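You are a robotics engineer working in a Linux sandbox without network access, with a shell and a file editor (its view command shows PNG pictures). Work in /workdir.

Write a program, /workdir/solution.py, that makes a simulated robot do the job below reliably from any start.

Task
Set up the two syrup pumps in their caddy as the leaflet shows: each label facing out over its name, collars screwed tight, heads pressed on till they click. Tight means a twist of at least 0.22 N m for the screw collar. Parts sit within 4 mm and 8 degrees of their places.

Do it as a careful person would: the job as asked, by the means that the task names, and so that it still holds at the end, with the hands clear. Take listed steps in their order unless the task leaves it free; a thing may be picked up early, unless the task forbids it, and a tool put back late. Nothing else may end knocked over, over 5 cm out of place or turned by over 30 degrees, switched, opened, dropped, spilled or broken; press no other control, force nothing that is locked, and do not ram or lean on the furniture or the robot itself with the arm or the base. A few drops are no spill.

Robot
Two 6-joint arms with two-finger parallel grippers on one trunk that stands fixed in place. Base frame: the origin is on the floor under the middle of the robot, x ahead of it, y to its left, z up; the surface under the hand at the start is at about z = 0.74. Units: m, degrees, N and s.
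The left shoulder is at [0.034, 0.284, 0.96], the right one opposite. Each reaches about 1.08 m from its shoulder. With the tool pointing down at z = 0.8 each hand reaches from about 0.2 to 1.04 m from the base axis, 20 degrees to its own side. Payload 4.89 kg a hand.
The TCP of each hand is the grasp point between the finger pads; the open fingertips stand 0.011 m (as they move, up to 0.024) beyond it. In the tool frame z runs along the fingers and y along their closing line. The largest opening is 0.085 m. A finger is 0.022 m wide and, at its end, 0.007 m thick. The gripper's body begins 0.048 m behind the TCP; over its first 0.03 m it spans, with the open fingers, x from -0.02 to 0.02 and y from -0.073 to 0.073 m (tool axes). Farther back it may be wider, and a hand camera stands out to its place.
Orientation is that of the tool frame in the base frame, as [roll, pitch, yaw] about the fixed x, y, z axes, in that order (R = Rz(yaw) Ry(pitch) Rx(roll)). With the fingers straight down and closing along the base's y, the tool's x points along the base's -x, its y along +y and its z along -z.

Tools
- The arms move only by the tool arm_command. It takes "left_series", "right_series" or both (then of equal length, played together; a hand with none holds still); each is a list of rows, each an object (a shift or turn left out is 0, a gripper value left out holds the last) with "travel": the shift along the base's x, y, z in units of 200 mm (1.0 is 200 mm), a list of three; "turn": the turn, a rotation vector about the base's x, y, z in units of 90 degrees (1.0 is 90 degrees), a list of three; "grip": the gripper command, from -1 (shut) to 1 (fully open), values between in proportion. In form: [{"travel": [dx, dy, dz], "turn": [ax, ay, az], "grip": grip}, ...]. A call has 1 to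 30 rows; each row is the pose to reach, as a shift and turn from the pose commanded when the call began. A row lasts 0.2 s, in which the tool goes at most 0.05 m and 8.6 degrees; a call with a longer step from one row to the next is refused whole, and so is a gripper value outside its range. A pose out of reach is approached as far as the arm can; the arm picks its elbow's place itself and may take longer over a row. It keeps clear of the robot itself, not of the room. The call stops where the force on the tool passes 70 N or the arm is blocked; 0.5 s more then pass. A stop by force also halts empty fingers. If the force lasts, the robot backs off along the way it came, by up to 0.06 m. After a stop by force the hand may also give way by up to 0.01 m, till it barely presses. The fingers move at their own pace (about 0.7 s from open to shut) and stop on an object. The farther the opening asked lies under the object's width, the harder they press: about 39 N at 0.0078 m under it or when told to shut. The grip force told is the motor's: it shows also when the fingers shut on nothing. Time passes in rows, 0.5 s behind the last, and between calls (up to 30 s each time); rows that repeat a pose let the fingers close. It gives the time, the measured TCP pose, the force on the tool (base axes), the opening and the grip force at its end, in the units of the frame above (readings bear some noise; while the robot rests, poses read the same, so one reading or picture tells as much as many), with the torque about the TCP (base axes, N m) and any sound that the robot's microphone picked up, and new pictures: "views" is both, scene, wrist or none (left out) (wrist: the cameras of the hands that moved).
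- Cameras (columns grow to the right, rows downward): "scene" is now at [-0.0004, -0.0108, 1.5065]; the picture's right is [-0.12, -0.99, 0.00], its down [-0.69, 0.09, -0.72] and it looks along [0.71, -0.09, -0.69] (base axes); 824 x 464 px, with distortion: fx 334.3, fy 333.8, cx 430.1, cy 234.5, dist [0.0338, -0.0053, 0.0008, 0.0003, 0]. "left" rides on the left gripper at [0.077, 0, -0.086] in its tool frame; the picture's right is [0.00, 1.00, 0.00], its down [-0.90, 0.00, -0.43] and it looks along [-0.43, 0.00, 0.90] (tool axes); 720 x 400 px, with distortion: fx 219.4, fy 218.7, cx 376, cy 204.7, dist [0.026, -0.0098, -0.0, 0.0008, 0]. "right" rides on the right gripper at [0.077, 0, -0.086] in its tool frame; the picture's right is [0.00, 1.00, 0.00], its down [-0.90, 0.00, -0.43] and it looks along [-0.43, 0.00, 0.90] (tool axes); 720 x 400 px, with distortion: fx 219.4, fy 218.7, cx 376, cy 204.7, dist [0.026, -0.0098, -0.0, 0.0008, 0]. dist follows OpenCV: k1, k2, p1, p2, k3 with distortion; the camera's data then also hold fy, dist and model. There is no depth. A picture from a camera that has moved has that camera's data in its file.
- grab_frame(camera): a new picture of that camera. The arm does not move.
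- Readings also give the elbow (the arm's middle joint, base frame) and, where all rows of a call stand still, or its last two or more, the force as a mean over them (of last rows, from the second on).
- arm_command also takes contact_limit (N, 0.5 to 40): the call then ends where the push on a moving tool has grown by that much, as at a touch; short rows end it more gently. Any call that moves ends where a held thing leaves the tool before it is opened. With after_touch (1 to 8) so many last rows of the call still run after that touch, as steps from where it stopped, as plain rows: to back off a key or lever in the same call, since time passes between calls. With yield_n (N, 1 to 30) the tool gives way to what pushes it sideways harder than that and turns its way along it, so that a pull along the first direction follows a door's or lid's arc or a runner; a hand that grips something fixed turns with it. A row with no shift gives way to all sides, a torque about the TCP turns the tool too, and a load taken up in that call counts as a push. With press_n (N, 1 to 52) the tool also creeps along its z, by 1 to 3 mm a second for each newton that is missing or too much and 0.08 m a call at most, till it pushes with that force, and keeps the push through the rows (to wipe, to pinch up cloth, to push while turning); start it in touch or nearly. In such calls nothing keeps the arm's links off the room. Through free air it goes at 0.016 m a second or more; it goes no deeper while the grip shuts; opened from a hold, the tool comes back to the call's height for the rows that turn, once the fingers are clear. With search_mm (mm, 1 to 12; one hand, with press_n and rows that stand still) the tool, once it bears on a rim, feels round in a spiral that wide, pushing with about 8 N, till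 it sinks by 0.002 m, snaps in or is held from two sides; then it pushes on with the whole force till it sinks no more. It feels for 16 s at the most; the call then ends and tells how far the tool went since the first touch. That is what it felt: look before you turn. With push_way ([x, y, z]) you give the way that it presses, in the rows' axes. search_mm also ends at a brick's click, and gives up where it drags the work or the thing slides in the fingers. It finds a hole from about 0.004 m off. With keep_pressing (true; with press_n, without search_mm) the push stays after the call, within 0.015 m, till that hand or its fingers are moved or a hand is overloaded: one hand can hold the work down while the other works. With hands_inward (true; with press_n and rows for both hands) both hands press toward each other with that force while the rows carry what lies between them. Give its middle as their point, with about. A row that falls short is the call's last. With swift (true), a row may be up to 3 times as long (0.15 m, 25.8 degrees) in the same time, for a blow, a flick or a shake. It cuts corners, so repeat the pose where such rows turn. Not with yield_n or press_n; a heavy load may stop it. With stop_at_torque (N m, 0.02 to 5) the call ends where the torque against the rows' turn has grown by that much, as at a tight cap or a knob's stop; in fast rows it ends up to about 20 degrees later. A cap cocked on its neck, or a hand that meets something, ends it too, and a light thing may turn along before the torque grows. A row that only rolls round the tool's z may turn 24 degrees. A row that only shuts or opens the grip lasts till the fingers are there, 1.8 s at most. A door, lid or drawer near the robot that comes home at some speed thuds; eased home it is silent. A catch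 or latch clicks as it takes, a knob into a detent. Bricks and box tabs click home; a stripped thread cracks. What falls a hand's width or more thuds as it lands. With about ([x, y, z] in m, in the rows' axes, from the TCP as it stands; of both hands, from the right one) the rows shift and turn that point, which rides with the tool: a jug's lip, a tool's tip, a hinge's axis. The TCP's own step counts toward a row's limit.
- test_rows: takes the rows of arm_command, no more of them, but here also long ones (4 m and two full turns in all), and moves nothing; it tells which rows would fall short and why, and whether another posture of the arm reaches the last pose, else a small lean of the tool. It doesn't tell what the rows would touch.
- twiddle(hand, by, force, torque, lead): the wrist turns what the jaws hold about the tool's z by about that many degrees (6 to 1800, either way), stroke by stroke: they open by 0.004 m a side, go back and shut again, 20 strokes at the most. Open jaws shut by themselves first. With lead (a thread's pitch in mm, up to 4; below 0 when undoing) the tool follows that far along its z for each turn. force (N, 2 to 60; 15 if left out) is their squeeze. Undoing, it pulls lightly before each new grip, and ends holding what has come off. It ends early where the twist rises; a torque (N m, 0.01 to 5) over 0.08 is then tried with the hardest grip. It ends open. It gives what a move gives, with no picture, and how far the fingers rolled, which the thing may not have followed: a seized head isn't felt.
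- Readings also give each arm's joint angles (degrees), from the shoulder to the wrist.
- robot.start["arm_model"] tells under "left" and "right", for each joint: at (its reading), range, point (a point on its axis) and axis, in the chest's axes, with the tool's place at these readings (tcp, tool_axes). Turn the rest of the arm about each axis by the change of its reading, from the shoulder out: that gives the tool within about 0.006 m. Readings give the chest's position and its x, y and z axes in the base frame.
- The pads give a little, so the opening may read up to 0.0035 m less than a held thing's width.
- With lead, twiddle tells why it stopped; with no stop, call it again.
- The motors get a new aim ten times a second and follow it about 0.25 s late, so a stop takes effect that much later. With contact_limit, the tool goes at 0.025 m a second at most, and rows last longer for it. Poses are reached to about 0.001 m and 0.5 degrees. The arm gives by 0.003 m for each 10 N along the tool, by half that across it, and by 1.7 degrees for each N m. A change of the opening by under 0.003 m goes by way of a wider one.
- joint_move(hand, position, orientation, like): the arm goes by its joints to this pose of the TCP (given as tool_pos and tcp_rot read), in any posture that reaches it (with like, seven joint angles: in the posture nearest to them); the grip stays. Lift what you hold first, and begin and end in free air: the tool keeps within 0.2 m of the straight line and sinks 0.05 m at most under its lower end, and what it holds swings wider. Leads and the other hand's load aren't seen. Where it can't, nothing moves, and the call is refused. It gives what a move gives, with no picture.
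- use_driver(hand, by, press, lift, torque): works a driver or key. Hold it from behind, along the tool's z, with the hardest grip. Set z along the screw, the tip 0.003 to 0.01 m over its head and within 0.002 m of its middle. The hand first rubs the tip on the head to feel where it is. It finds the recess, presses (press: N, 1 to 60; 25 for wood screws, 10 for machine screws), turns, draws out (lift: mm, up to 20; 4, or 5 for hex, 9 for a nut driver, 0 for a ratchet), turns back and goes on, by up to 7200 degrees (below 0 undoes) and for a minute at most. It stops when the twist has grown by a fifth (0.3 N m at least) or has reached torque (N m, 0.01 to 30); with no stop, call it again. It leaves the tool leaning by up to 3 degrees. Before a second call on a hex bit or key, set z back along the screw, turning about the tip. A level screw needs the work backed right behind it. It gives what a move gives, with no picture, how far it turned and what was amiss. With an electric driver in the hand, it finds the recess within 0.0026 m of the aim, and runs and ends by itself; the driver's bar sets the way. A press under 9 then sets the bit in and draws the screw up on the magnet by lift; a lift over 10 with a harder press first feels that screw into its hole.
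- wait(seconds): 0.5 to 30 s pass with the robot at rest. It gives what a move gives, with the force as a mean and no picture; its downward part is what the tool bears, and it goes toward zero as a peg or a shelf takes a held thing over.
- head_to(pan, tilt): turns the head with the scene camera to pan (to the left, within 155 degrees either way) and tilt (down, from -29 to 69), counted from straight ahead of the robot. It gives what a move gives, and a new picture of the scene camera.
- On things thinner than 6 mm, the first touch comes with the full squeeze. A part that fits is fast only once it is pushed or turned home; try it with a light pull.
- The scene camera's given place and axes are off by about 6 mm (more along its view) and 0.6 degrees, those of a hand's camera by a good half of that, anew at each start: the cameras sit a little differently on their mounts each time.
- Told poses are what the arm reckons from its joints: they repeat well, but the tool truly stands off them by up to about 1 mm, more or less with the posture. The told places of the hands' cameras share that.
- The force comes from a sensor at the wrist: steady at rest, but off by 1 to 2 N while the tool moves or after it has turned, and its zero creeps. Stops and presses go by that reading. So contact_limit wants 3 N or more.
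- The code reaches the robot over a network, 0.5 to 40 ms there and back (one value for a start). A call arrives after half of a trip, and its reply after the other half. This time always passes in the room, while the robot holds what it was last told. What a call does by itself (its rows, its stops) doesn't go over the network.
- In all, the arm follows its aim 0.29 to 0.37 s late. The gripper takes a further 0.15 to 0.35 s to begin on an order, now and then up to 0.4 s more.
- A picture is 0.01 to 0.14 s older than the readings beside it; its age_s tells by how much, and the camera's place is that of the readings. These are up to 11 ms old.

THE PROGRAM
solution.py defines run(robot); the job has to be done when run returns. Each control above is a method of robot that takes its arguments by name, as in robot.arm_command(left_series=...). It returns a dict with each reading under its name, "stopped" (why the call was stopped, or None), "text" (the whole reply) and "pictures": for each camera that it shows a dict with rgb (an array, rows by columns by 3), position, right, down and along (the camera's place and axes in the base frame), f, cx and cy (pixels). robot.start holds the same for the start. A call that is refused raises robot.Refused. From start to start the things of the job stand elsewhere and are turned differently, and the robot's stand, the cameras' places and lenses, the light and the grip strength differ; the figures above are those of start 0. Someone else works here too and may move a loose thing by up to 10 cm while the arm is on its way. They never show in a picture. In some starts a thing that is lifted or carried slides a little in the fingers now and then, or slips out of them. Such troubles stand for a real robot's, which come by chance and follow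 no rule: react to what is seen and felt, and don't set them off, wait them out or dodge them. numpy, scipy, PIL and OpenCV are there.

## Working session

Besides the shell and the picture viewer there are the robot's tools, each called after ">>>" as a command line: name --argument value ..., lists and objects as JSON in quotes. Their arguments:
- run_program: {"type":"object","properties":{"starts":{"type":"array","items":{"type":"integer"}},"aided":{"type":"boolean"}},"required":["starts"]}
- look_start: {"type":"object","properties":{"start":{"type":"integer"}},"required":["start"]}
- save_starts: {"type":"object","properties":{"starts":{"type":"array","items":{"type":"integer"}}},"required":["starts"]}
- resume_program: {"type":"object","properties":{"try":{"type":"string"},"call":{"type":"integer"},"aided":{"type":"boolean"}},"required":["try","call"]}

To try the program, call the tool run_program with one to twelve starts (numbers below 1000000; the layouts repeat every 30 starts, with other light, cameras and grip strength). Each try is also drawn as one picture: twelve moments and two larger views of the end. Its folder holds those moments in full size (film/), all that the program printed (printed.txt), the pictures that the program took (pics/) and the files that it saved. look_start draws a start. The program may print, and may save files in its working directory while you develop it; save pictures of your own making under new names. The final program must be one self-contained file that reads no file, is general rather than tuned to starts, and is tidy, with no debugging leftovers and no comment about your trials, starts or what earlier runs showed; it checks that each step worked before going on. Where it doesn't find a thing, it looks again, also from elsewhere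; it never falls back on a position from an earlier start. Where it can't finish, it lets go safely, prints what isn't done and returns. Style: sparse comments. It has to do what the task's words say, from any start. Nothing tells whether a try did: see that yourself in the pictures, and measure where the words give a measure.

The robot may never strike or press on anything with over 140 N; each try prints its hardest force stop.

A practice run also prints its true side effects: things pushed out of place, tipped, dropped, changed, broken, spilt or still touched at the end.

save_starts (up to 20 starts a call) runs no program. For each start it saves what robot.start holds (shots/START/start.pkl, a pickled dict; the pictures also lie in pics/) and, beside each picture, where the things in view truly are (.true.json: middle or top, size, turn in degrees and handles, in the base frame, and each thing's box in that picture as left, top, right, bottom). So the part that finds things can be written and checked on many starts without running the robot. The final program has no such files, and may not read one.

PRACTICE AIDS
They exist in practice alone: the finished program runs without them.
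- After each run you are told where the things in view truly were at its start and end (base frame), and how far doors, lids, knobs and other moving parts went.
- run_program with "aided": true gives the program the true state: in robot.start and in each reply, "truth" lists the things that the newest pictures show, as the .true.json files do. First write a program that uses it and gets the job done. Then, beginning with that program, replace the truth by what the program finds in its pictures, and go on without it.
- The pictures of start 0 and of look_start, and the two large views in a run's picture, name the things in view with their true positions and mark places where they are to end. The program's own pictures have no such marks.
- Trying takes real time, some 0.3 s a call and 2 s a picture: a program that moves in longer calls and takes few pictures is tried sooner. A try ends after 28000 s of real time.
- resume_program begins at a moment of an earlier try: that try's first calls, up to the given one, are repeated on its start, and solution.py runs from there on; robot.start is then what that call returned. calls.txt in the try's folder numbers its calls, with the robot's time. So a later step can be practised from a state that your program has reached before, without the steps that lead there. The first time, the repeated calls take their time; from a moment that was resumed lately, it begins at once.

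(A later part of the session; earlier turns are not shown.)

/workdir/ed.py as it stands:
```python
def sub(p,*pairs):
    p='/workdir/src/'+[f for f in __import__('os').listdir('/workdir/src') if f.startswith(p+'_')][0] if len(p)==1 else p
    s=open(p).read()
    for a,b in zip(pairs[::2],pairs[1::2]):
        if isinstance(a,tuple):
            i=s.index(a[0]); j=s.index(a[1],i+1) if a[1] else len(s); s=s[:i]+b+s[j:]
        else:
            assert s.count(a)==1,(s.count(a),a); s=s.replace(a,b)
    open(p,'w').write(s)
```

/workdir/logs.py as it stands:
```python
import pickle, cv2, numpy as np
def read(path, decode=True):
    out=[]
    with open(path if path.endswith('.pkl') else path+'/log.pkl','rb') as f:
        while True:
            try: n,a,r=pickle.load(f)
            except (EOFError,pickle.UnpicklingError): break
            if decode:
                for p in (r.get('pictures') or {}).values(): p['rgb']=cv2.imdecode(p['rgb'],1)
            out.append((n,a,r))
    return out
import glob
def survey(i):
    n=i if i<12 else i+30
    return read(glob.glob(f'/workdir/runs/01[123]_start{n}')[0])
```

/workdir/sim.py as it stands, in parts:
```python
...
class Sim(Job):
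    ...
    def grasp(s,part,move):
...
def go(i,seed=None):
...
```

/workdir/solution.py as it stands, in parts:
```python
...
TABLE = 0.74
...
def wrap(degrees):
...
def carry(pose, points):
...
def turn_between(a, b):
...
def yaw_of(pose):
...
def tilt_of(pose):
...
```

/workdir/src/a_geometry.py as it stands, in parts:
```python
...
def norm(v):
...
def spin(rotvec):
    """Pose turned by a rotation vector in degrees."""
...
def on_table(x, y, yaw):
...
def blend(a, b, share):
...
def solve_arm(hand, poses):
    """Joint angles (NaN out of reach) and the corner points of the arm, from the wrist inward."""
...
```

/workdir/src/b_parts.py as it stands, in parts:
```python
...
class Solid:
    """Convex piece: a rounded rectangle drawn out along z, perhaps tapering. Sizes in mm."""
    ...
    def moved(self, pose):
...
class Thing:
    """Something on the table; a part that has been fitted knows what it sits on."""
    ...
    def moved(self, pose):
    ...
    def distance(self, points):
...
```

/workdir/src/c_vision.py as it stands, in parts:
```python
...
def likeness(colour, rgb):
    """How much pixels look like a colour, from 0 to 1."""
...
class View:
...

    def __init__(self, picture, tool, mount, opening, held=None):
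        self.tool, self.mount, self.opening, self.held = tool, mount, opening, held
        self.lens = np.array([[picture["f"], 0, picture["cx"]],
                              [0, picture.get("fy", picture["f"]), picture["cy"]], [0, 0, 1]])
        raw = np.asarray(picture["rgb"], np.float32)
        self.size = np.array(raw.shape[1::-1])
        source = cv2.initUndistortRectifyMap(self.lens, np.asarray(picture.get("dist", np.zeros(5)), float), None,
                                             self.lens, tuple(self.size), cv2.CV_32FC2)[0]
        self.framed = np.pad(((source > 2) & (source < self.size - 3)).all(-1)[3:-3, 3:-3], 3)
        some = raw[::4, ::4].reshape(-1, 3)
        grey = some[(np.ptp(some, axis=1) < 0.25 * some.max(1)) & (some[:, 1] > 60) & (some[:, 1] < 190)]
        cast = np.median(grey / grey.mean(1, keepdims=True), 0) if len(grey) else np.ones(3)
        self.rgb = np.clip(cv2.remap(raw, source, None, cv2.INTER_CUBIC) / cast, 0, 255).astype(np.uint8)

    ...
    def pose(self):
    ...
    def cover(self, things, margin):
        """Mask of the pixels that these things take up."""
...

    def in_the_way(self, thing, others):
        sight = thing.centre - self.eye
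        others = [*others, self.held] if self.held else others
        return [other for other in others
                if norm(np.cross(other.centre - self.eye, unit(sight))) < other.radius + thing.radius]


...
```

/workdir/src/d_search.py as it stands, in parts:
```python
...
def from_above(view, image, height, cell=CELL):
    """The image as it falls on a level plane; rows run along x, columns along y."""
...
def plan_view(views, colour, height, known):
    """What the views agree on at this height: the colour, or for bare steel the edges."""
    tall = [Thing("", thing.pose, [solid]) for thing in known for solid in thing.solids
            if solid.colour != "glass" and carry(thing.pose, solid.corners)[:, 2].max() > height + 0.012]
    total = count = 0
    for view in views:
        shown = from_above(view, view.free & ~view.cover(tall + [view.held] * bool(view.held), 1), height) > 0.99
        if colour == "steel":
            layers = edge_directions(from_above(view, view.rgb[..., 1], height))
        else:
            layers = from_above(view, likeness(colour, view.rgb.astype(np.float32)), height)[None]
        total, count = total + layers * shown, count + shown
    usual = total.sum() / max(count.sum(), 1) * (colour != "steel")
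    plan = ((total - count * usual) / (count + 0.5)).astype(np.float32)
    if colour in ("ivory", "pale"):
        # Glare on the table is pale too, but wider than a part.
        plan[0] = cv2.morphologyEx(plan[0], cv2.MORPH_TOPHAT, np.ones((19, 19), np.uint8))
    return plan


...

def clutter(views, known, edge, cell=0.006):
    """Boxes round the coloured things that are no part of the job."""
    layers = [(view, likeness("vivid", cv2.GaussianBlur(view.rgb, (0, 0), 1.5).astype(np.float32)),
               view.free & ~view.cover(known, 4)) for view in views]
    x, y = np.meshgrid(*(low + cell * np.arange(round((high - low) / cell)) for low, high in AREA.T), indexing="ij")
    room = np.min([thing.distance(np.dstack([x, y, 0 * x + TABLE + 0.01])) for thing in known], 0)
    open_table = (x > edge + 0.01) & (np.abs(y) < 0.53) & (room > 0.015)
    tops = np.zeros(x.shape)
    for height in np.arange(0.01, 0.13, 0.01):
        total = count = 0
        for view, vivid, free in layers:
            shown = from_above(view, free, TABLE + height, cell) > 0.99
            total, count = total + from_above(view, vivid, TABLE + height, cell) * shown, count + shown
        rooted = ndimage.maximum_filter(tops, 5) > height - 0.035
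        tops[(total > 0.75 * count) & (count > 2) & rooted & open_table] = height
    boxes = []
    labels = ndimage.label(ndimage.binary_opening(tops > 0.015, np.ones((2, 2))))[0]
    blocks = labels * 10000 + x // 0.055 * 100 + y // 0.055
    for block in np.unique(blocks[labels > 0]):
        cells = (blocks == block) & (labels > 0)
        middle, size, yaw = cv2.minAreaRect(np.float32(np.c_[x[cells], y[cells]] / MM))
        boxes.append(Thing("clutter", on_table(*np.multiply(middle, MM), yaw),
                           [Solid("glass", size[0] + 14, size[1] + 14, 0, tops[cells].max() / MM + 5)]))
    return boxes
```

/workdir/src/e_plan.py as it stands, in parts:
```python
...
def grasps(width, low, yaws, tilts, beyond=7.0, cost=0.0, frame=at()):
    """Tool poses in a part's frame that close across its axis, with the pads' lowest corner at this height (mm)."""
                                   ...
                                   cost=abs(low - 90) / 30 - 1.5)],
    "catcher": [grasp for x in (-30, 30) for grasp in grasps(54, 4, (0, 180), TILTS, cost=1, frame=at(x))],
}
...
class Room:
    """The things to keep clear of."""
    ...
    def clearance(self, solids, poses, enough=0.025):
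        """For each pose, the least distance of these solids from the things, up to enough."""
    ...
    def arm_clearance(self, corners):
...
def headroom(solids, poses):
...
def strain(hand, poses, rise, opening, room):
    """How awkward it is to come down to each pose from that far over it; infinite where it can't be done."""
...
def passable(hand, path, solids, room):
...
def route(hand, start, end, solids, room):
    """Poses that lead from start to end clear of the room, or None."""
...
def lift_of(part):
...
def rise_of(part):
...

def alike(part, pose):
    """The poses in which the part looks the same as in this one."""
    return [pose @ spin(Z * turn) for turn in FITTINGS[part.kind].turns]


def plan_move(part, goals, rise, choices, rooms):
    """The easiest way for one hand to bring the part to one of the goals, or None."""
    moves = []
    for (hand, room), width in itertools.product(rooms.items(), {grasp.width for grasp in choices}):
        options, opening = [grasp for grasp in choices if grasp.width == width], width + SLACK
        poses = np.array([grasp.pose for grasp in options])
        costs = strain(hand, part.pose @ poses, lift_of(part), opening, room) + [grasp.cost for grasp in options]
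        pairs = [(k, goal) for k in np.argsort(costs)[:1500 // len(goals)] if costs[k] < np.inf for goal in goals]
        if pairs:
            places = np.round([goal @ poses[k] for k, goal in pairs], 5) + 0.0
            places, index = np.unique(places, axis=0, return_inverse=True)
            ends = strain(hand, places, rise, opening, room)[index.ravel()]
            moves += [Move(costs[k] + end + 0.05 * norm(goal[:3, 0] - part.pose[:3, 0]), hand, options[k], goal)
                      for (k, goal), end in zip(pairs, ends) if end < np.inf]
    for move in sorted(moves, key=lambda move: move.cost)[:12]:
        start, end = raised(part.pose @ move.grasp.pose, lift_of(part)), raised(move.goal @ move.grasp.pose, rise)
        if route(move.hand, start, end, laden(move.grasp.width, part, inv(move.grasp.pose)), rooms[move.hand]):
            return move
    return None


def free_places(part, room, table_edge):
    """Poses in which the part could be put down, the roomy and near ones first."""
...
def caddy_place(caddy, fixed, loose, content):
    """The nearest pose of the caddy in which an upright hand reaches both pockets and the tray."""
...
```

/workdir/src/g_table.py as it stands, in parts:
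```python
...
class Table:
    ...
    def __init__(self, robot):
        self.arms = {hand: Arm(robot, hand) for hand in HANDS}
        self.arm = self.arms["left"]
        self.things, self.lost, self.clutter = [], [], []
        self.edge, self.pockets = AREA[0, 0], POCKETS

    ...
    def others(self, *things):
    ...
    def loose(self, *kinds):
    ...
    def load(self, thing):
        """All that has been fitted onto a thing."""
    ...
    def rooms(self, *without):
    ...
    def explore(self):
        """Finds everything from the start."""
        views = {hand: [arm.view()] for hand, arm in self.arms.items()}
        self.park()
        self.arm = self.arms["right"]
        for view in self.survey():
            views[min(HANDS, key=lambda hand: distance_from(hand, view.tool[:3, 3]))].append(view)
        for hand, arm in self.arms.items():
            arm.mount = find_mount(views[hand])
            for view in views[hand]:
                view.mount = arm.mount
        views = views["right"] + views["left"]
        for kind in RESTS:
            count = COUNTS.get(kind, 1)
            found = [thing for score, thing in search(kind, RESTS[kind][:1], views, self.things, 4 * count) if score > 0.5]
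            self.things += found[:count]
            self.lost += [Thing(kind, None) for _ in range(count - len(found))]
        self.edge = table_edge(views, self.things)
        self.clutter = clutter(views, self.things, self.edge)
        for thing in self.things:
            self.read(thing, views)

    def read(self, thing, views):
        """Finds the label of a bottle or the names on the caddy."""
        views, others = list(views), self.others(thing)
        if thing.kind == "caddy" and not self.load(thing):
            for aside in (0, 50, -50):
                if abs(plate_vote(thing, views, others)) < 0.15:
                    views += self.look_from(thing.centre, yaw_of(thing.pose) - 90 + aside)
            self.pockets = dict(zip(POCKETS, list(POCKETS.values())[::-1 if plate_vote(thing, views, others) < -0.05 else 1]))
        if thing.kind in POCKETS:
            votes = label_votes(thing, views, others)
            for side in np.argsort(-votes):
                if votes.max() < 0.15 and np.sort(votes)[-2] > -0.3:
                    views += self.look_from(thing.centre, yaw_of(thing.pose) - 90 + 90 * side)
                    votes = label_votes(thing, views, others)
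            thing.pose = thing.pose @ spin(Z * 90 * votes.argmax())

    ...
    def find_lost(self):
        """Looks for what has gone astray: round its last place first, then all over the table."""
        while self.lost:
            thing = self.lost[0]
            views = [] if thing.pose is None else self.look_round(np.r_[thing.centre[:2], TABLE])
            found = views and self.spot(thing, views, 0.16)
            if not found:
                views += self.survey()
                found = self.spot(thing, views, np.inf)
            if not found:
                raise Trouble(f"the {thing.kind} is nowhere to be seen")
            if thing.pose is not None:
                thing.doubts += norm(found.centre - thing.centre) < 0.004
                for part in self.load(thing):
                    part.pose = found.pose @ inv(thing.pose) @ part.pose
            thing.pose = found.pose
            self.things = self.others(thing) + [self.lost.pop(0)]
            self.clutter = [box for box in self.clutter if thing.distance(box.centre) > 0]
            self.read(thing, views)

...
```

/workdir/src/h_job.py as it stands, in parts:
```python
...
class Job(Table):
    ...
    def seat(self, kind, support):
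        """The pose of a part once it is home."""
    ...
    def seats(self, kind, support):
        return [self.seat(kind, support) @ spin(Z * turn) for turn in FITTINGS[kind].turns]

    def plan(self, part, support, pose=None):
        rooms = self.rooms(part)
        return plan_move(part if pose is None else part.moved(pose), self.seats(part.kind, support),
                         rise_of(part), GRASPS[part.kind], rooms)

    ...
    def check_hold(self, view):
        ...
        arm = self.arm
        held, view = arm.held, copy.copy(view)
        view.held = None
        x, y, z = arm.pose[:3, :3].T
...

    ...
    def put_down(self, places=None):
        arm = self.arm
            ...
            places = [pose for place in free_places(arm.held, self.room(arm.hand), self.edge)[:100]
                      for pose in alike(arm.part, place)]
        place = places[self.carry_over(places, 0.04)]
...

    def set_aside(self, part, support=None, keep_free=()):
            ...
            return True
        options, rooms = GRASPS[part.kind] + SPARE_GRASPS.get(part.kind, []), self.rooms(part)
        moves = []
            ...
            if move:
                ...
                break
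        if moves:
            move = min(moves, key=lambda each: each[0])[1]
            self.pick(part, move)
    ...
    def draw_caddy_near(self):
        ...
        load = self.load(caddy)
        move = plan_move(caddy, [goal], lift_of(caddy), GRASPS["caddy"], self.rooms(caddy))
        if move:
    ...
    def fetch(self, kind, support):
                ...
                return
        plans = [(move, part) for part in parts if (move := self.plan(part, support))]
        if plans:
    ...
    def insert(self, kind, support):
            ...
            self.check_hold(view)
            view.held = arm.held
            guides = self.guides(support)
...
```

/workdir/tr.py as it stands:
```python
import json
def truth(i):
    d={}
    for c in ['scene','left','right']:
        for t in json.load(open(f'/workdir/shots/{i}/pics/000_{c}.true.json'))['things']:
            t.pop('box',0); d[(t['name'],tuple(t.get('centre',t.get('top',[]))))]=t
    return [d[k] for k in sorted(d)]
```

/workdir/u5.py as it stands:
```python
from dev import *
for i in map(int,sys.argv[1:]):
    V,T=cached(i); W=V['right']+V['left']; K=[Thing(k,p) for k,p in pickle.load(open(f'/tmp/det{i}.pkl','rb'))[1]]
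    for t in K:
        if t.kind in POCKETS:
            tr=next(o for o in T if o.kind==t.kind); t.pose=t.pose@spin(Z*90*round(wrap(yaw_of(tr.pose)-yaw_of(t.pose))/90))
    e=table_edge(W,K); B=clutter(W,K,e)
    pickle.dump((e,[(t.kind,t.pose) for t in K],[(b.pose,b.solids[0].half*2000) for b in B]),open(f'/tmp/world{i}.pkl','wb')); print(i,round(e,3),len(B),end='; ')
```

View /tmp/a.png

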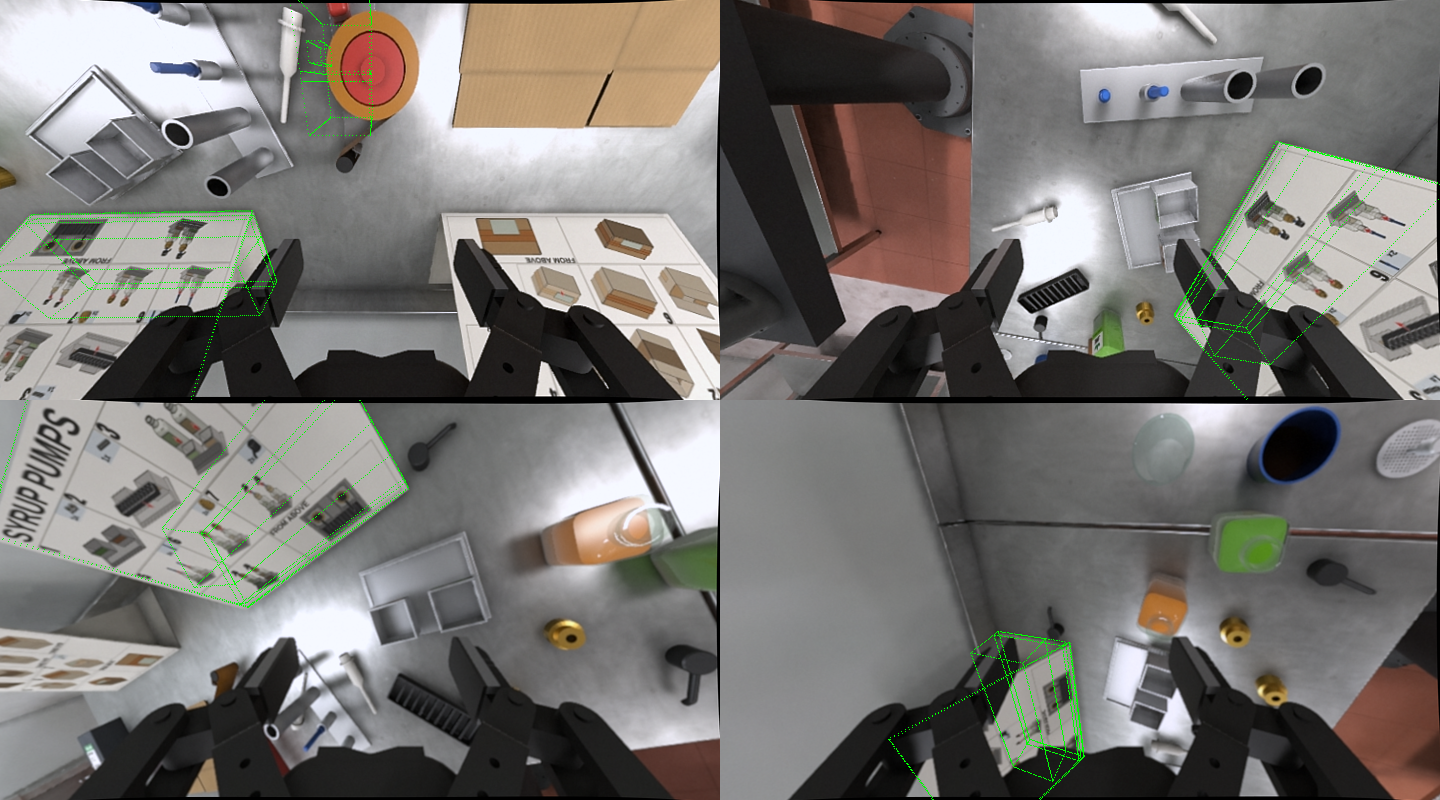

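```bash
cd /workdir && export OMP_NUM_THREADS=1 OPENBLAS_NUM_THREADS=1 && python - <<'E'
from ed import sub
sub('d',('def clutter(',None),'''class Clutter:
    """The coloured things that are no part of the job, carved out of space picture by picture."""

    CELL, HEIGHTS = 0.006, np.arange(0.01, 0.125, 0.01)

    def __init__(self):
        self.x, self.y = np.meshgrid(*(low + self.CELL * np.arange(round((high - low) / self.CELL))
                                       for low, high in AREA.T), indexing="ij")
        self.seen, self.filled = np.zeros((2, len(self.HEIGHTS), *self.x.shape))

    def add(self, view, known):
        vivid = likeness("vivid", cv2.GaussianBlur(view.rgb, (0, 0), 1.5).astype(np.float32))
        free = view.free & ~view.cover(known + view.held, 4)
        for seen, filled, height in zip(self.seen, self.filled, TABLE + self.HEIGHTS):
            shown = from_above(view, free, height, self.CELL) > 0.99
            seen += shown
            filled += shown * from_above(view, vivid, height, self.CELL)

    def boxes(self, known, edge):
        x, y = self.x, self.y
        room = np.min([thing.distance(np.dstack([x, y, 0 * x + TABLE + 0.01])) for thing in known], 0)
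        open_table = (x > edge + 0.01) & (np.abs(y) < 0.53) & (room > 0.015)
        tops = np.zeros(x.shape)
        for seen, filled, height in zip(self.seen, self.filled, self.HEIGHTS):
            rooted = ndimage.maximum_filter(tops, 5) > height - 0.035
            tops[(seen - filled < np.minimum(0.25 * seen, 2.5)) & (seen > 2) & rooted & open_table] = height
        labels = ndimage.label(ndimage.binary_opening(tops > 0.015, np.ones((2, 2))))[0]
        blocks = labels * 10000 + x // 0.055 * 100 + y // 0.055
        boxes = []
        for block in np.unique(blocks[labels > 0]):
            for low, high in ((0, 0.065), (0.065, 1)):
                cells = (blocks == block) & (labels > 0) & (tops > low) & (tops < high)
                if cells.any():
                    middle, size, yaw = cv2.minAreaRect(np.float32(np.c_[x[cells], y[cells]] / MM))
                    boxes.append(Thing("clutter", on_table(*np.multiply(middle, MM), yaw),
                                       [Solid("glass", size[0] + 12, size[1] + 12, 0, tops[cells].max() / MM + 3)]))
        return boxes
''','tall + [view.held] * bool(view.held)','tall + view.held')
sub('c','opening, held=None):\n        self.tool, self.mount, self.opening, self.held = tool, mount, opening, held','opening, held=None):\n        self.tool, self.mount, self.opening, self.held = tool, mount, opening, [held] if held else []',
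'''        others = [*others, self.held] if self.held else others
        return [other for other in others
''','''        return [other for other in others + self.held
''')
sub('h','view.held = None','view.held = []','view.held = arm.held','view.held = [arm.held]')
sub('e','''    "catcher": [grasp for x in''','''    "head": grasps(7.5, 0, ALL_ROUND, (90, -90, 70, -70, 110, -110), 4, frame=at(0, -22, 17) @ spin(X * 90)),
    "catcher": [grasp for x in''',
('def plan_move(','    for move in sorted(moves'),'''def picks_of(part, choices, rooms):
    """The ways to take hold of the part, the easiest first."""
    picks = []
    for (hand, room), width in itertools.product(rooms.items(), {grasp.width for grasp in choices}):
        options = [grasp for grasp in choices if grasp.width == width]
        costs = strain(hand, part.pose @ [grasp.pose for grasp in options], lift_of(part), width + SLACK, room)
        picks += [Move(cost + grasp.cost, hand, grasp, None) for cost, grasp in zip(costs, options) if cost < np.inf]
    return sorted(picks, key=lambda pick: pick.cost)


def plan_move(part, picks, goals, rise, rooms):
    """The easiest way to bring the part to one of the goals after one of the picks, or None."""
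    moves = []
    for (hand, room), width in itertools.product(rooms.items(), {pick.grasp.width for pick in picks}):
        pairs = [(pick, goal) for pick in picks if (pick.hand, pick.grasp.width) == (hand, width) for goal in goals]
        if pairs:
            tools = np.round([goal @ pick.grasp.pose for pick, goal in pairs], 5) + 0.0
            tools, index = np.unique(tools, axis=0, return_inverse=True)
            ends = strain(hand, tools, rise, width + SLACK, room)[index.ravel()]
            moves += [Move(pick.cost + end + 0.05 * norm(goal[:3, 0] - part.pose[:3, 0]), hand, pick.grasp, goal)
                      for (pick, goal), end in zip(pairs, ends) if end < np.inf]
''')
sub('h',('    def plan(self','    def in_the_way'),'''    def plan(self, part, support, rooms):
        picks = picks_of(part, GRASPS[part.kind], rooms)
        return plan_move(part, picks, self.seats(part.kind, support), rise_of(part), rooms)

''','return [self.seat(kind, support) @ spin(Z * turn) for turn in FITTINGS[kind].turns]','return alike(kind, self.seat(kind, support))',
'alike(arm.part, place)','alike(arm.part.kind, place)',
('        options, rooms = GRASPS[part.kind] + SPARE','        if moves:\n'),'''        rooms, moves = self.rooms(part), []
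        picks = picks_of(part, GRASPS[part.kind] + SPARE_GRASPS.get(part.kind, []), rooms)
        places = picks and free_places(part, Room(self.others(part) + self.clutter + list(keep_free)), self.edge)
        for place in places[:40]:
            move = plan_move(part, picks[:60], alike(part.kind, place), 0.04, rooms)
            onward = move and (self.plan(part.moved(place), support, rooms) if support else move)
            if onward:
                moves.append((move.cost + onward.cost + 0.03 * len(moves), move))
            if len(moves) > 5:
                break
''','move = plan_move(caddy, [goal], lift_of(caddy), GRASPS["caddy"], self.rooms(caddy))','rooms = self.rooms(caddy)\n        move = plan_move(caddy, picks_of(caddy, GRASPS["caddy"], rooms), [goal], lift_of(caddy), rooms)',
'(move := self.plan(part, support))','(move := self.plan(part, support, self.rooms(part)))')
sub('e','def alike(part, pose):\n    """The poses in which the part','def alike(kind, pose):\n    """The poses in which a part','for turn in FITTINGS[part.kind].turns]','for turn in FITTINGS[kind].turns]')
sub('g','self.things, self.lost, self.clutter = [], [], []','self.things, self.lost, self.clutter, self.carving = [], [], [], Clutter()',
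'''        self.clutter = clutter(views, self.things, self.edge)
''','''        self.carve(views)
''','''    def read(self, thing, views):''','''    def carve(self, views):
        for view in views:
            self.carving.add(view, self.things)
        self.clutter = self.carving.boxes(self.things, self.edge)

    def read(self, thing, views):''','''            self.clutter = [box for box in self.clutter if thing.distance(box.centre) > 0]
''','''            self.carve(views)
''')
E
sed -i 's/B=clutter(W,K,e)/C=Clutter(); [C.add(v,K) for v in W]; B=C.boxes(K,e)/' u5.py u4.py
(python u5.py $(seq 0 14) & python u5.py $(seq 15 29); wait) > /dev/null
timeout 400 python sim.py 9 $(seq 10 14) 6 27 28 29 2>&1 | cut -c1-330 & timeout 400 python sim.py $(seq 17 26) 2>&1 | cut -c1-330; wait
```

```text
(no output)
```

```bash
cd /workdir && export OMP_NUM_THREADS=1 OPENBLAS_NUM_THREADS=1 && cat > prof.py <<'E'
import cProfile,pstats,signal,sim,sys,traceback
def h(*a): traceback.print_stack(limit=9); raise KeyboardInterrupt
signal.signal(signal.SIGALRM,h); signal.alarm(50)
p=cProfile.Profile()
try: print(p.runcall(sim.go,int(sys.argv[1]))[2])
except KeyboardInterrupt: pass
pstats.Stats(p).sort_stats('cumtime').print_stats('src',16)
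E
python prof.py 9 > /tmp/p9 2>&1 & python prof.py 17 > /tmp/p17 2>&1; wait; grep -v '^$' /tmp/p9 | cut -c1-150; grep -v '^$' /tmp/p17 | cut -c1-150
```

```text
  File "/workdir/src/h_job.py", line 285, in advance
    self.fetch(kind, support)
  File "/workdir/src/h_job.py", line 178, in fetch
    plans = [(move, part) for part in parts if (move := self.plan(part, support, self.rooms(part)))]
  File "/workdir/src/h_job.py", line 42, in plan
    return plan_move(part, picks, self.seats(part.kind, support), rise_of(part), rooms)
  File "/workdir/src/e_plan.py", line 194, in plan_move
    if route(move.hand, start, end, laden(move.grasp.width, part, inv(move.grasp.pose)), rooms[move.hand]):
  File "/workdir/src/e_plan.py", line 148, in route
    if passable(hand, [start] + path, solids, room):
  File "/workdir/src/e_plan.py", line 128, in passable
    path = np.array([pose for a, b in zip(path, path[1:]) for pose in (a, blend(a, b, 0.5))] + path[-1:])
  File "/workdir/src/a_geometry.py", line 87, in blend
    pose = spin(turn_between(a, b) * share) @ a
  File "/workdir/src/a_geometry.py", line 71, in turn_between
    return Rotation.from_matrix(b[:3, :3] @ a[:3, :3].T).as_rotvec(degrees=True)
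  File "/workdir/prof.py", line 2, in h
    def h(*a): traceback.print_stack(limit=9); raise KeyboardInterrupt
         7348875 function calls (7348733 primitive calls) in 50.002 seconds
   Ordered by: cumulative time
   List reduced from 406 to 107 due to restriction <'src'>
   List reduced from 107 to 16 due to restriction <16>
   ncalls  tottime  percall  cumtime  percall filename:lineno(function)
        1    0.000    0.000   49.915   49.915 /workdir/src/h_job.py:294(work)
       10    0.000    0.000   49.914    4.991 /workdir/src/h_job.py:281(advance)
       10    0.001    0.000   37.817    3.782 /workdir/src/h_job.py:171(fetch)
       39    0.171    0.004   31.792    0.815 /workdir/src/e_plan.py:181(plan_move)
       88    0.061    0.001   30.504    0.347 /workdir/src/e_plan.py:138(route)
       26    0.003    0.000   20.768    0.799 /workdir/src/h_job.py:40(plan)
    55986    1.483    0.000   19.177    0.000 /workdir/src/a_geometry.py:86(blend)
     1477    2.640    0.002   18.890    0.013 /workdir/src/e_plan.py:67(clearance)
        4    0.000    0.000   18.797    4.699 /workdir/src/h_job.py:183(<genexpr>)
        2    0.001    0.001   18.796    9.398 /workdir/src/h_job.py:118(set_aside)
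      764    0.149    0.000   17.984    0.024 /workdir/src/e_plan.py:127(passable)
    23478    8.947    0.000   15.675    0.001 /workdir/src/b_parts.py:64(outside)
    63273    4.981    0.000   15.560    0.000 /workdir/src/a_geometry.py:70(turn_between)
       10    0.002    0.000   10.640    1.064 /workdir/src/h_job.py:144(draw_caddy_near)
       10    0.221    0.022   10.638    1.064 /workdir/src/e_plan.py:216(caddy_place)
     1187    0.360    0.000    8.977    0.008 /workdir/src/e_plan.py:110(sweeps)
  File "/workdir/src/h_job.py", line 183, in fetch
    elif not any(self.set_aside(part, support) for part in parts):
  File "/workdir/src/h_job.py", line 183, in <genexpr>
    elif not any(self.set_aside(part, support) for part in parts):
  File "/workdir/src/h_job.py", line 126, in set_aside
    move = plan_move(part, picks[:60], alike(part.kind, place), 0.04, rooms)
  File "/workdir/src/e_plan.py", line 194, in plan_move
    if route(move.hand, start, end, laden(move.grasp.width, part, inv(move.grasp.pose)), rooms[move.hand]):
  File "/workdir/src/e_plan.py", line 148, in route
    if passable(hand, [start] + path, solids, room):
  File "/workdir/src/e_plan.py", line 132, in passable
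    clear = np.fmin(np.minimum(room.clearance(solids, path), headroom(solids, path)), room.arm_clearance(corners))
  File "/workdir/src/e_plan.py", line 75, in clearance
    np.minimum.at(least, pose, outside(points, self.half[other, None], self.corner[other, None]).min(1))
  File "/workdir/src/b_parts.py", line 68, in outside
    across = norm(np.maximum(flat, 0)) + np.minimum(flat.max(-1), 0) - corner
  File "/workdir/prof.py", line 2, in h
    def h(*a): traceback.print_stack(limit=9); raise KeyboardInterrupt
         8649246 function calls (8649234 primitive calls) in 50.003 seconds
   Ordered by: cumulative time
   List reduced from 401 to 103 due to restriction <'src'>
   List reduced from 103 to 16 due to restriction <16>
   ncalls  tottime  percall  cumtime  percall filename:lineno(function)
        1    0.000    0.000   49.936   49.936 /workdir/src/h_job.py:294(work)
        2    0.000    0.000   49.936   24.968 /workdir/src/h_job.py:281(advance)
        2    0.000    0.000   47.977   23.989 /workdir/src/h_job.py:171(fetch)
        5    0.007    0.001   45.993    9.199 /workdir/src/e_plan.py:181(plan_move)
       44    0.083    0.002   45.836    1.042 /workdir/src/e_plan.py:138(route)
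     1243    0.230    0.000   28.431    0.023 /workdir/src/e_plan.py:127(passable)
        1    0.000    0.000   27.889   27.889 /workdir/src/h_job.py:183(<genexpr>)
        1    0.000    0.000   27.889   27.889 /workdir/src/h_job.py:118(set_aside)
    76065    1.907    0.000   24.527    0.000 /workdir/src/a_geometry.py:86(blend)
        2    0.000    0.000   19.977    9.988 /workdir/src/h_job.py:40(plan)
    80548    6.040    0.000   18.896    0.000 /workdir/src/a_geometry.py:70(turn_between)
      926    2.226    0.002   15.129    0.016 /workdir/src/e_plan.py:67(clearance)
     1995    0.541    0.000   12.904    0.006 /workdir/src/e_plan.py:110(sweeps)
    27803    7.470    0.000   12.145    0.000 /workdir/src/b_parts.py:64(outside)
    14297    1.650    0.000    8.150    0.001 /workdir/src/e_plan.py:63(distances)
   106898    1.048    0.000    7.053    0.000 /workdir/src/a_geometry.py:47(spin)
```

```bash
cd /workdir && export OMP_NUM_THREADS=1 OPENBLAS_NUM_THREADS=1 && python - <<'E'
from ed import sub
sub('a','return Rotation.from_matrix(b[:3, :3] @ a[:3, :3].T).as_rotvec(degrees=True)','return np.degrees(cv2.Rodrigues(b[:3, :3] @ a[:3, :3].T)[0][:, 0])')
sub('b',('    excess = np.abs(local) - half','def rod('),'''    def joined(a, b):
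        return np.sqrt(np.maximum(a, 0) ** 2 + np.maximum(b, 0) ** 2) + np.minimum(np.maximum(a, b), 0)

    x, y, z = (np.abs(local[..., k]) - half[..., k] for k in range(3))
    return joined(joined(x + corner, y + corner) - corner, z)


''')
sub('e',('def passable(','def route('),'''def passable(hand, path, solids, room):
    """Whether the arm can follow the path, with more room to spare the farther it gets from its ends."""
    joints = solve_arm(hand, path)[0]
    if np.isnan(joints[1:]).any() or np.nanmax(np.abs(np.diff(joints, axis=0)), initial=0) > 35:
        return False
    path = np.array([pose for a, b in zip(path, path[1:]) for pose in (a, blend(a, b, 0.5))] + path[-1:])
    clear = np.fmin(np.minimum(room.clearance(solids, path), headroom(solids, path)),
                    room.arm_clearance(solve_arm(hand, path)[1]))
    wanted = [np.maximum(clear[end] - 0.006 + 0.2 * norm(path[:, :2, 3] - path[end, :2, 3]), min(clear[end], 0.004) - MM)
              for end in (0, -1)]
    return (clear >= np.minimum(np.min(wanted, 0), 0.02)).all()


''')
sub('h','''        goal = caddy_place(caddy, self.others(caddy, *self.loose(), *self.load(caddy)) + self.clutter, self.loose(),
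                           self.caddy_drawn)
        if goal is None:
            return True
''','''        if caddy.home:
            return True
        goal = caddy_place(caddy, self.others(caddy, *self.loose(), *self.load(caddy)) + self.clutter, self.loose())
        if goal is None:
            caddy.home = True
            return True
''','''            self.caddy_drawn = True
''','''            caddy.home = True
''','''        self.caddy_drawn = True
''','''        caddy.home = True
''','''        self.caddy_drawn = False
''','')
sub('e','def caddy_place(caddy, fixed, loose, content):','def caddy_place(caddy, fixed, loose):',' * (not content) + (distance > limit + 0.005 * content)',' + (distance > limit)')
sub('g','''                thing.doubts += norm(found.centre - thing.centre) < 0.004
''','''                thing.doubts += norm(found.centre - thing.centre) < 0.004
                thing.home &= norm(found.centre - thing.centre) < 0.02
''')
E
python prof.py 9 > /tmp/p9 2>&1 & python prof.py 17 > /tmp/p17 2>&1; wait; grep -v '^$' /tmp/p9 | cut -c1-300 | head -12; grep -v '^$' /tmp/p17 | cut -c1-300 | head -12
```

```text
  File "/workdir/src/h_job.py", line 185, in fetch
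    elif not any(self.set_aside(part, support) for part in parts):
  File "/workdir/src/h_job.py", line 185, in <genexpr>
    elif not any(self.set_aside(part, support) for part in parts):
  File "/workdir/src/h_job.py", line 126, in set_aside
    move = plan_move(part, picks[:60], alike(part.kind, place), 0.04, rooms)
  File "/workdir/src/e_plan.py", line 196, in plan_move
    if route(move.hand, start, end, laden(move.grasp.width, part, inv(move.grasp.pose)), rooms[move.hand]):
  File "/workdir/src/e_plan.py", line 148, in route
    for middle in sweeps(first, last):
  File "/workdir/src/e_plan.py", line 117, in sweeps
    steps = [(blend(start, unturned, share), share) for share in np.arange(1, count + 1) / count]
17 DRAG30/0 cad:r0.0 cat:r1.6 lim:r0.1 man:r0.0 bar:l3.9/75 bar:l1.6/90 DOWN bar:l0.4/45 plu:r0.3 plu:r0.5/15 col:r0.2 hea:r0.1 hea:r2.6/30 DOWN hea:r0.3 547s cpu15
         2204429 function calls (2204242 primitive calls) in 15.242 seconds
   Ordered by: cumulative time
   List reduced from 363 to 115 due to restriction <'src'>
   List reduced from 115 to 16 due to restriction <16>
   ncalls  tottime  percall  cumtime  percall filename:lineno(function)
        1    0.000    0.000   15.161   15.161 /workdir/src/h_job.py:296(work)
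       13    0.000    0.000   15.121    1.163 /workdir/src/h_job.py:283(advance)
       13    0.001    0.000   11.370    0.875 /workdir/src/h_job.py:173(fetch)
       88    0.023    0.000    7.098    0.081 /workdir/src/e_plan.py:140(route)
       43    0.149    0.003    6.847    0.159 /workdir/src/e_plan.py:183(plan_move)
        4    0.000    0.000    6.484    1.621 /workdir/src/h_job.py:185(<genexpr>)
```

```bash
cd /workdir && export OMP_NUM_THREADS=1 OPENBLAS_NUM_THREADS=1 && cat > why.py <<'E'
import sim,sys
from dev import *
G=route.__globals__; r0=route; n=0
def r(hand,a,b,solids,room):
    global n
    p=r0(hand,a,b,solids,room)
    if not p and not np.isnan(solve_arm(hand,b)[0]).any():
        print(hand,len(solids),a[:3,3],b[:3,3],solve_arm(hand,[a,b])[0],room.clearance(solids,np.array([a,b]))*1000); n+=1
        def pa(hand,path,solids,room):
            j,c=solve_arm(hand,path); path=np.array(path); print(''.join('x' if np.isnan(q[0]) else 'A' if ac<.01 else str(int(max(0,min(9,cl*400)))) for q,cl,ac in zip(j,room.clearance(solids,path),room.arm_clearance(c))))
        if n==1: p0=G['passable']; G['passable']=pa; r0(hand,a,b,solids,room); G['passable']=p0
        if n>3: sys.exit()
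    return p
G['route']=r
sim.go(*map(int,sys.argv[1:]))
E
python why.py 9
```

```text
left 16 [0.86 0.32 0.82] [0.86 0.01 1.04] [[  -3.87   65.83   32.24   78.64   85.66 -118.1 ]
 [  31.79   60.6    52.46  173.56  148.29 -154.3 ]] [14.17 20.  ]
542000069999828
500040000000000000000000000038999999xxxx1358
5489999999999999999999999999998
548999999999999999999999999999999999999999999xxxx99999999998
52899999999999999999999999999999998
52899999999999999999999999999999999999999999999xxx99999999999998
548999999999999999999999999999998
5489999999999999999999999999999999999999999999xxxx999999999998
538999999999999999999999999999999998
538999999999999999999999999999999999999999999999xxx99999999999998
left 16 [0.86 0.32 0.82] [0.85 0.02 1.04] [[  -3.87   65.83   32.24   78.64   85.66 -118.1 ]
 [  28.76   54.77   65.36  189.79  131.86 -166.11]] [14.17 20.  ]
left 16 [0.86 0.32 0.82] [0.86 0.01 1.04] [[  -3.87   65.83   32.24   78.64   85.66 -118.1 ]
 [  33.37   65.19   39.07  141.35  161.06 -128.65]] [14.17 20.  ]
left 16 [0.86 0.32 0.82] [0.87 0.04 1.04] [[  -3.87   65.83   32.24   78.64   85.66 -118.1 ]
 [   1.04   53.07   54.68  111.38   15.03   93.76]] [14.17 20.  ]
```

```bash
cd /workdir && export OMP_NUM_THREADS=1 OPENBLAS_NUM_THREADS=1 && python - <<'E'
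from ed import sub
sub('e',('    wanted = [np.maximum(clear[end]','    return (clear >='),'''    wanted = [min(clear[end], 0.005) - MM + 0.2 * norm(path[:, :2, 3] - path[end, :2, 3]) for end in (0, -1)]
''')
E
cat > build.sh <<'E'
# usage: build.sh [dev]
cd /workdir; cat src/[a-z]_*.py > solution.py; [ "$1" = dev ] && cat src/dev_log.py >> solution.py; wc -l solution.py
E
cat > src/dev_log.py <<'E'


# ---- development only
import pickle, sys, time, traceback
_KIND={'syrup caddy':'caddy','drip catcher':'catcher','lime syrup bottle':'lime','mango syrup bottle':'mango','pump barrel':'barrel','pump plunger':'plunger','screw collar':'collar','pump head':'head','drying stand':'stand','syrup pump leaflet':'leaflet'}
_MID={'caddy':(0,0,22.5),'catcher':(0,0,8.5),'lime':(0,0,66),'mango':(0,0,66),'barrel':(0,0,67),'plunger':(0,0,46),'collar':(0,0,16.5),'head':(0,-23,12),'stand':(0,0,63),'leaflet':(0,0,132.5)}
np.set_printoptions(precision=1, suppress=True, linewidth=200)


class Logged:
    def __init__(self, robot, save=True):
        self.robot, self.start, self.Refused, self.n, self.truth, self.clock = robot, robot.start, robot.Refused, 0, [], 0
        self.out = open("log.pkl", "wb") if save else None
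        self.text = open("trace.txt", "w") if save else sys.stdout
        self.note("start", {}, robot.start)

    def say(self, *a):
        print(self.n, *a, file=self.text, flush=True)

    def note(self, name, args, reply):
        self.truth = reply.get("truth") or self.truth
        self.clock = reply.get("clock", self.clock)
        if self.out:
            reply = dict(reply)
            reply["pictures"] = {k: dict(p, rgb=cv2.imencode(".png", p["rgb"])[1]) for k, p in (reply.get("pictures") or {}).items()}
            pickle.dump((name, args, reply), self.out); self.out.flush()

    def __getattr__(self, name):
        def call(**args):
            r = getattr(self.robot, name)(**args)
            self.n += 1
            self.note(name, args, r)
            h = "left" if "left_series" in args or args.get("hand") == "left" else "right"
            if name != "grab_frame":
                who = [f.name for f in traceback.extract_stack(limit=5)[:-1] if f.name not in ("play", "traced")][-2:]
                self.say("  .", "/".join(who), h[0], r["clock"], np.array(r[h + "_tool_pos"]) * 1000, "F", np.array(r[h + "_force"]), "T", r[h + "_wrist_torque"], "g", round(r[h + "_finger_gap"] * 1000, 1), r[h + "_finger_force"], r.get("heard") or "", (r["stopped"] or "")[28:60])
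            return r
        return call


def _trace(log):
    G = globals()
    fit0 = G["fit"]

    def fit(thing, views, *a):
        out, q, seen = fit0(thing, views, *a)
        who = sys._getframe(1).f_code.co_name
        if who != "search" and (who != "look" or q < 0.45 * USUAL[thing.kind]):
            c = carry(out.pose, np.array(_MID[thing.kind]) * MM)
            T = [t for t in log.truth if _KIND.get(t["name"]) == thing.kind]
            t = T and min(T, key=lambda t: norm(c - t["centre"]))
            log.say("  fit", who, thing.kind, f"q {q:.2f} seen {seen:.0f} moved", (out.centre - thing.centre) * 1000, turn_between(thing.pose, out.pose),
                    *(("err", (c - t["centre"]) * 1000, f"yaw {wrap(yaw_of(out.pose) - t['yaw']):.0f} tilt {tilt_of(out.pose):.1f}/{t['tilt']}") if t else ()))
        return out, q, seen
    G["fit"] = fit
    search0 = G["search"]

    def search(kind, *a):
        r = search0(kind, *a)
        log.say("  search", kind, [(round(s, 2), (t.centre * 1000).round().tolist(), round(tilt_of(t.pose))) for s, t in [(float(s), t) for s, t in r[:3]]])
        return r
    G["search"] = search

    def wrap_method(name):
        f = getattr(Job, name)

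        def traced(self, *a, **k):
            show = lambda x: f"{x.kind}@{(x.centre * 1000).round()}" if isinstance(x, Thing) else f"{x.hand} {x.cost:.1f} tilt {180 - tilt_of(x.grasp.pose):.0f}" if isinstance(x, Move) else x if isinstance(x, str) else ""
            log.say(name.upper(), *map(show, a), f"t={log.clock}")
            if name == "advance" and log.out:
                for arm in self.arms.values(): arm.robot = None
                twin = copy.copy(self); twin.carving = None
                pickle.dump(_plain(twin), open(f"state{log.n}.pkl", "wb"))
                for arm in self.arms.values(): arm.robot = log
            try:
                return f(self, *a, **k)
            except Trouble as e:
                if name == "advance": log.say("TROUBLE", e)
                raise
        setattr(Job, name, traced)
    for name in ("advance", "grasp", "insert", "put_down", "screw", "inspect"):
        if hasattr(Job, name): wrap_method(name)


def _plain(job):
    T = job.things + [t for t in job.lost if t not in job.things] + [a.part for a in job.arms.values() if a.part]
    ix = lambda t: T.index(t) if t in T else None
    return dict(things=[(t.kind, t.pose, ix(t.support), t.home, t in job.things, t in job.lost) for t in T], edge=job.edge, hand=job.arm.hand,
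                clutter=[(b.pose, b.solids[0].half * 2000) for b in job.clutter],
                arms={h: (a.aim, a.mount, ix(a.part), a.hold, a.width) for h, a in job.arms.items()})


def _restore(job, S):
    T = [Thing(t[0], t[1]) for t in S["things"]]
    for t, s in zip(T, S["things"]): t.support, t.home = None if s[2] is None else T[s[2]], s[3]
    job.things, job.lost = ([t for t, s in zip(T, S["things"]) if s[k]] for k in (4, 5))
    job.edge, job.arm = S["edge"], job.arms[S["hand"]]
    job.clutter = [Thing("clutter", p, [Solid("glass", s[0], s[1], 0, s[2])]) for p, s in S["clutter"]]
    for h, a in job.arms.items():
        a.aim, a.mount, k, a.hold, a.width = S["arms"][h]; a.part = None if k is None else T[k]


_run, RESUME = run, None


def run(robot, save=True):
    log = Logged(robot, save)
    _trace(log)
    if RESUME: Job.explore = lambda self: _restore(self, pickle.loads(RESUME))
    t0 = time.process_time()
    _run(log)
    log.say(f"END t={log.clock} cpu={time.process_time() - t0:.0f}")
E
bash build.sh dev
(timeout 500 python sim.py 9 $(seq 10 14) 6 27 28 29 > /tmp/s1 2>&1 & timeout 500 python sim.py $(seq 18 26) >/tmp/s2 2>&1; wait); cut -c1-330 /tmp/s1 /tmp/s2
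```

```text
1761 solution.py
 9 cat:r1.6 lim:r0.3/15 man:r0.3/15 bar:l4.7/75 bar:l1.4/110 DOWN bar:l0.4/45 plu:l0.4/15 plu:r0.4/15 col:l1.1/15 col:l5.2/45 hea:l0.4/15 hea:r0.6/15 684s cpu15
10 cat:r1.5 lim:r0.0 man:r0.3/15 DOWN man:r0.3/15 bar:l1.3/45 bar:l-0.1/70 DOWN bar:l0.4/45 plu:r0.3 plu:r0.4/15 col:r0.2 col:r1.1/15 hea:r0.1 hea:l0.3/15 543s cpu14
11 cat:r1.6 lim:r0.1 man:r0.0 bar:l0.4/45 bar:l0.4/90 DOWN bar:l0.4/45 plu:r0.3 plu:l0.3 col:r0.2 hea:r0.1 522s cpu10
12 cat:r1.5 lim:r0.2 man:r0.1 bar:r0.2/70 DOWN bar:r0.4/45 bar:l0.5/90 DOWN bar:r0.4/45 plu:l0.3 plu:r0.3 col:r0.5 col:r0.2 hea:l0.1 hea:r0.1 537s cpu10
13 DRAG30/0 cad:l0.0 cat:l1.5 lim:r0.2 man:r0.3/15 bar:l2.6/75 bar:r0.2/90 DOWN bar:r0.4/45 plu:l0.4/15 plu:l0.3 col:r0.4 col:r1.1/15 hea:r0.3/15 hea:l0.1 525s cpu5
14 cat:r1.6 lim:r0.1 man:r0.3/15 bar:r0.4/45 bar:l0.4/90 DOWN bar:l0.4/45 plu:r0.3 plu:r0.5/15 col:r0.2 col:r1.1/15 hea:r0.1 hea:r0.4/15 503s cpu6
 6 cat:r1.6 lim:r0.0 man:r0.0 bar:r0.4/45 bar:l3.5/90 DOWN bar:l0.4/45 plu:r0.3 col:r0.2 hea:r0.1 492s cpu6
27 cat:r1.6 lim:r0.1 man:r0.1 bar:l2.8/90 DOWN bar:l0.4/45 bar:l0.7/110 DOWN bar:r0.4/45 plu:l0.3 plu:l0.5/15 col:l0.2 col:r1.1 hea:l0.1 hea:r0.1 536s cpu10
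28 cat:r1.5 lim:r0.3/15 man:r0.2 bar:l0.7/45 bar:l0.2/90 DOWN bar:r0.4/45 plu:l0.3 plu:l0.4/15 col:r1.1/15 col:r1.5/30 hea:l0.1 hea:r0.2 506s cpu6
29 DRAG44/-25 cad:r0.3/15 cat:r1.5 lim:r0.3/15 man:r0.5/15 bar:r0.4/45 bar:l0.2/90 DOWN bar:r0.4/45 plu:r0.4/15 col:r1.1/15 hea:r0.3/15 hea:r0.6/15 505s cpu5
18 cat:r1.5 lim:r0.0 man:r0.1 bar:l0.4/45 bar:r2.9/75 plu:r0.3 plu:r0.4/15 col:r0.2 hea:r0.1 493s cpu8
19 cat:r1.6 lim:r0.3/15 man:r0.0 bar:r0.4/45 bar:r0.2/90 DOWN bar:r0.4/45 plu:r0.4/15 plu:l0.4/15 col:r1.1/15 col:r0.2 hea:r0.3/15 hea:r0.1 497s cpu7
20 cat:r1.6 lim:r0.1 man:r0.3/15 bar:l1.1/70 DOWN bar:l0.4/45 bar:r0.2/90 DOWN bar:l0.4/45 plu:l0.5/15 plu:l0.3 col:r0.3 col:r0.2 hea:r0.2 hea:r0.1 528s cpu9
21 cat:r1.5 lim:r0.0 man:l0.1 bar:r1.9/60 bar:l2.9/75 plu:r0.3 plu:r0.4/15 col:r0.2 col:l0.6 hea:r0.1 hea:r0.3/15 503s cpu8
22 cat:r1.6 lim:r0.0 man:r0.3/15 bar:l0.4/45 bar:l2.9/75 plu:r0.3 plu:r0.4/15 col:r0.2 col:r1.1/15 hea:r0.1 hea:r0.3/15 489s cpu6
23 cat:r1.5 lim:l1.8/15 man:l0.3/15 bar:l0.4/45 bar:l0.4/90 DOWN bar:r0.4/45 plu:l0.3 plu:r0.3 col:r0.2 hea:l0.1 hea:r0.1 527s cpu8
24 cat:r1.6 lim:r0.1 man:r0.1 bar:r0.4/45 bar:l2.7/60 plu:r0.3 col:r0.2 hea:r0.0 hea:r0.1 482s cpu5
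25 cat:r1.6 lim:r0.0 man:r0.0 bar:r0.5/45 bar:r0.7/45 plu:r0.3 col:r0.2 hea:r0.1 484s cpu5
26 cat:r1.5 lim:r0.1 man:r0.4/15 bar:l0.4/45 bar:l5.0/75 plu:r0.3 plu:r0.5/15 col:r0.2 col:r0.7 hea:r0.1 hea:r0.3/15 483s cpu5
```

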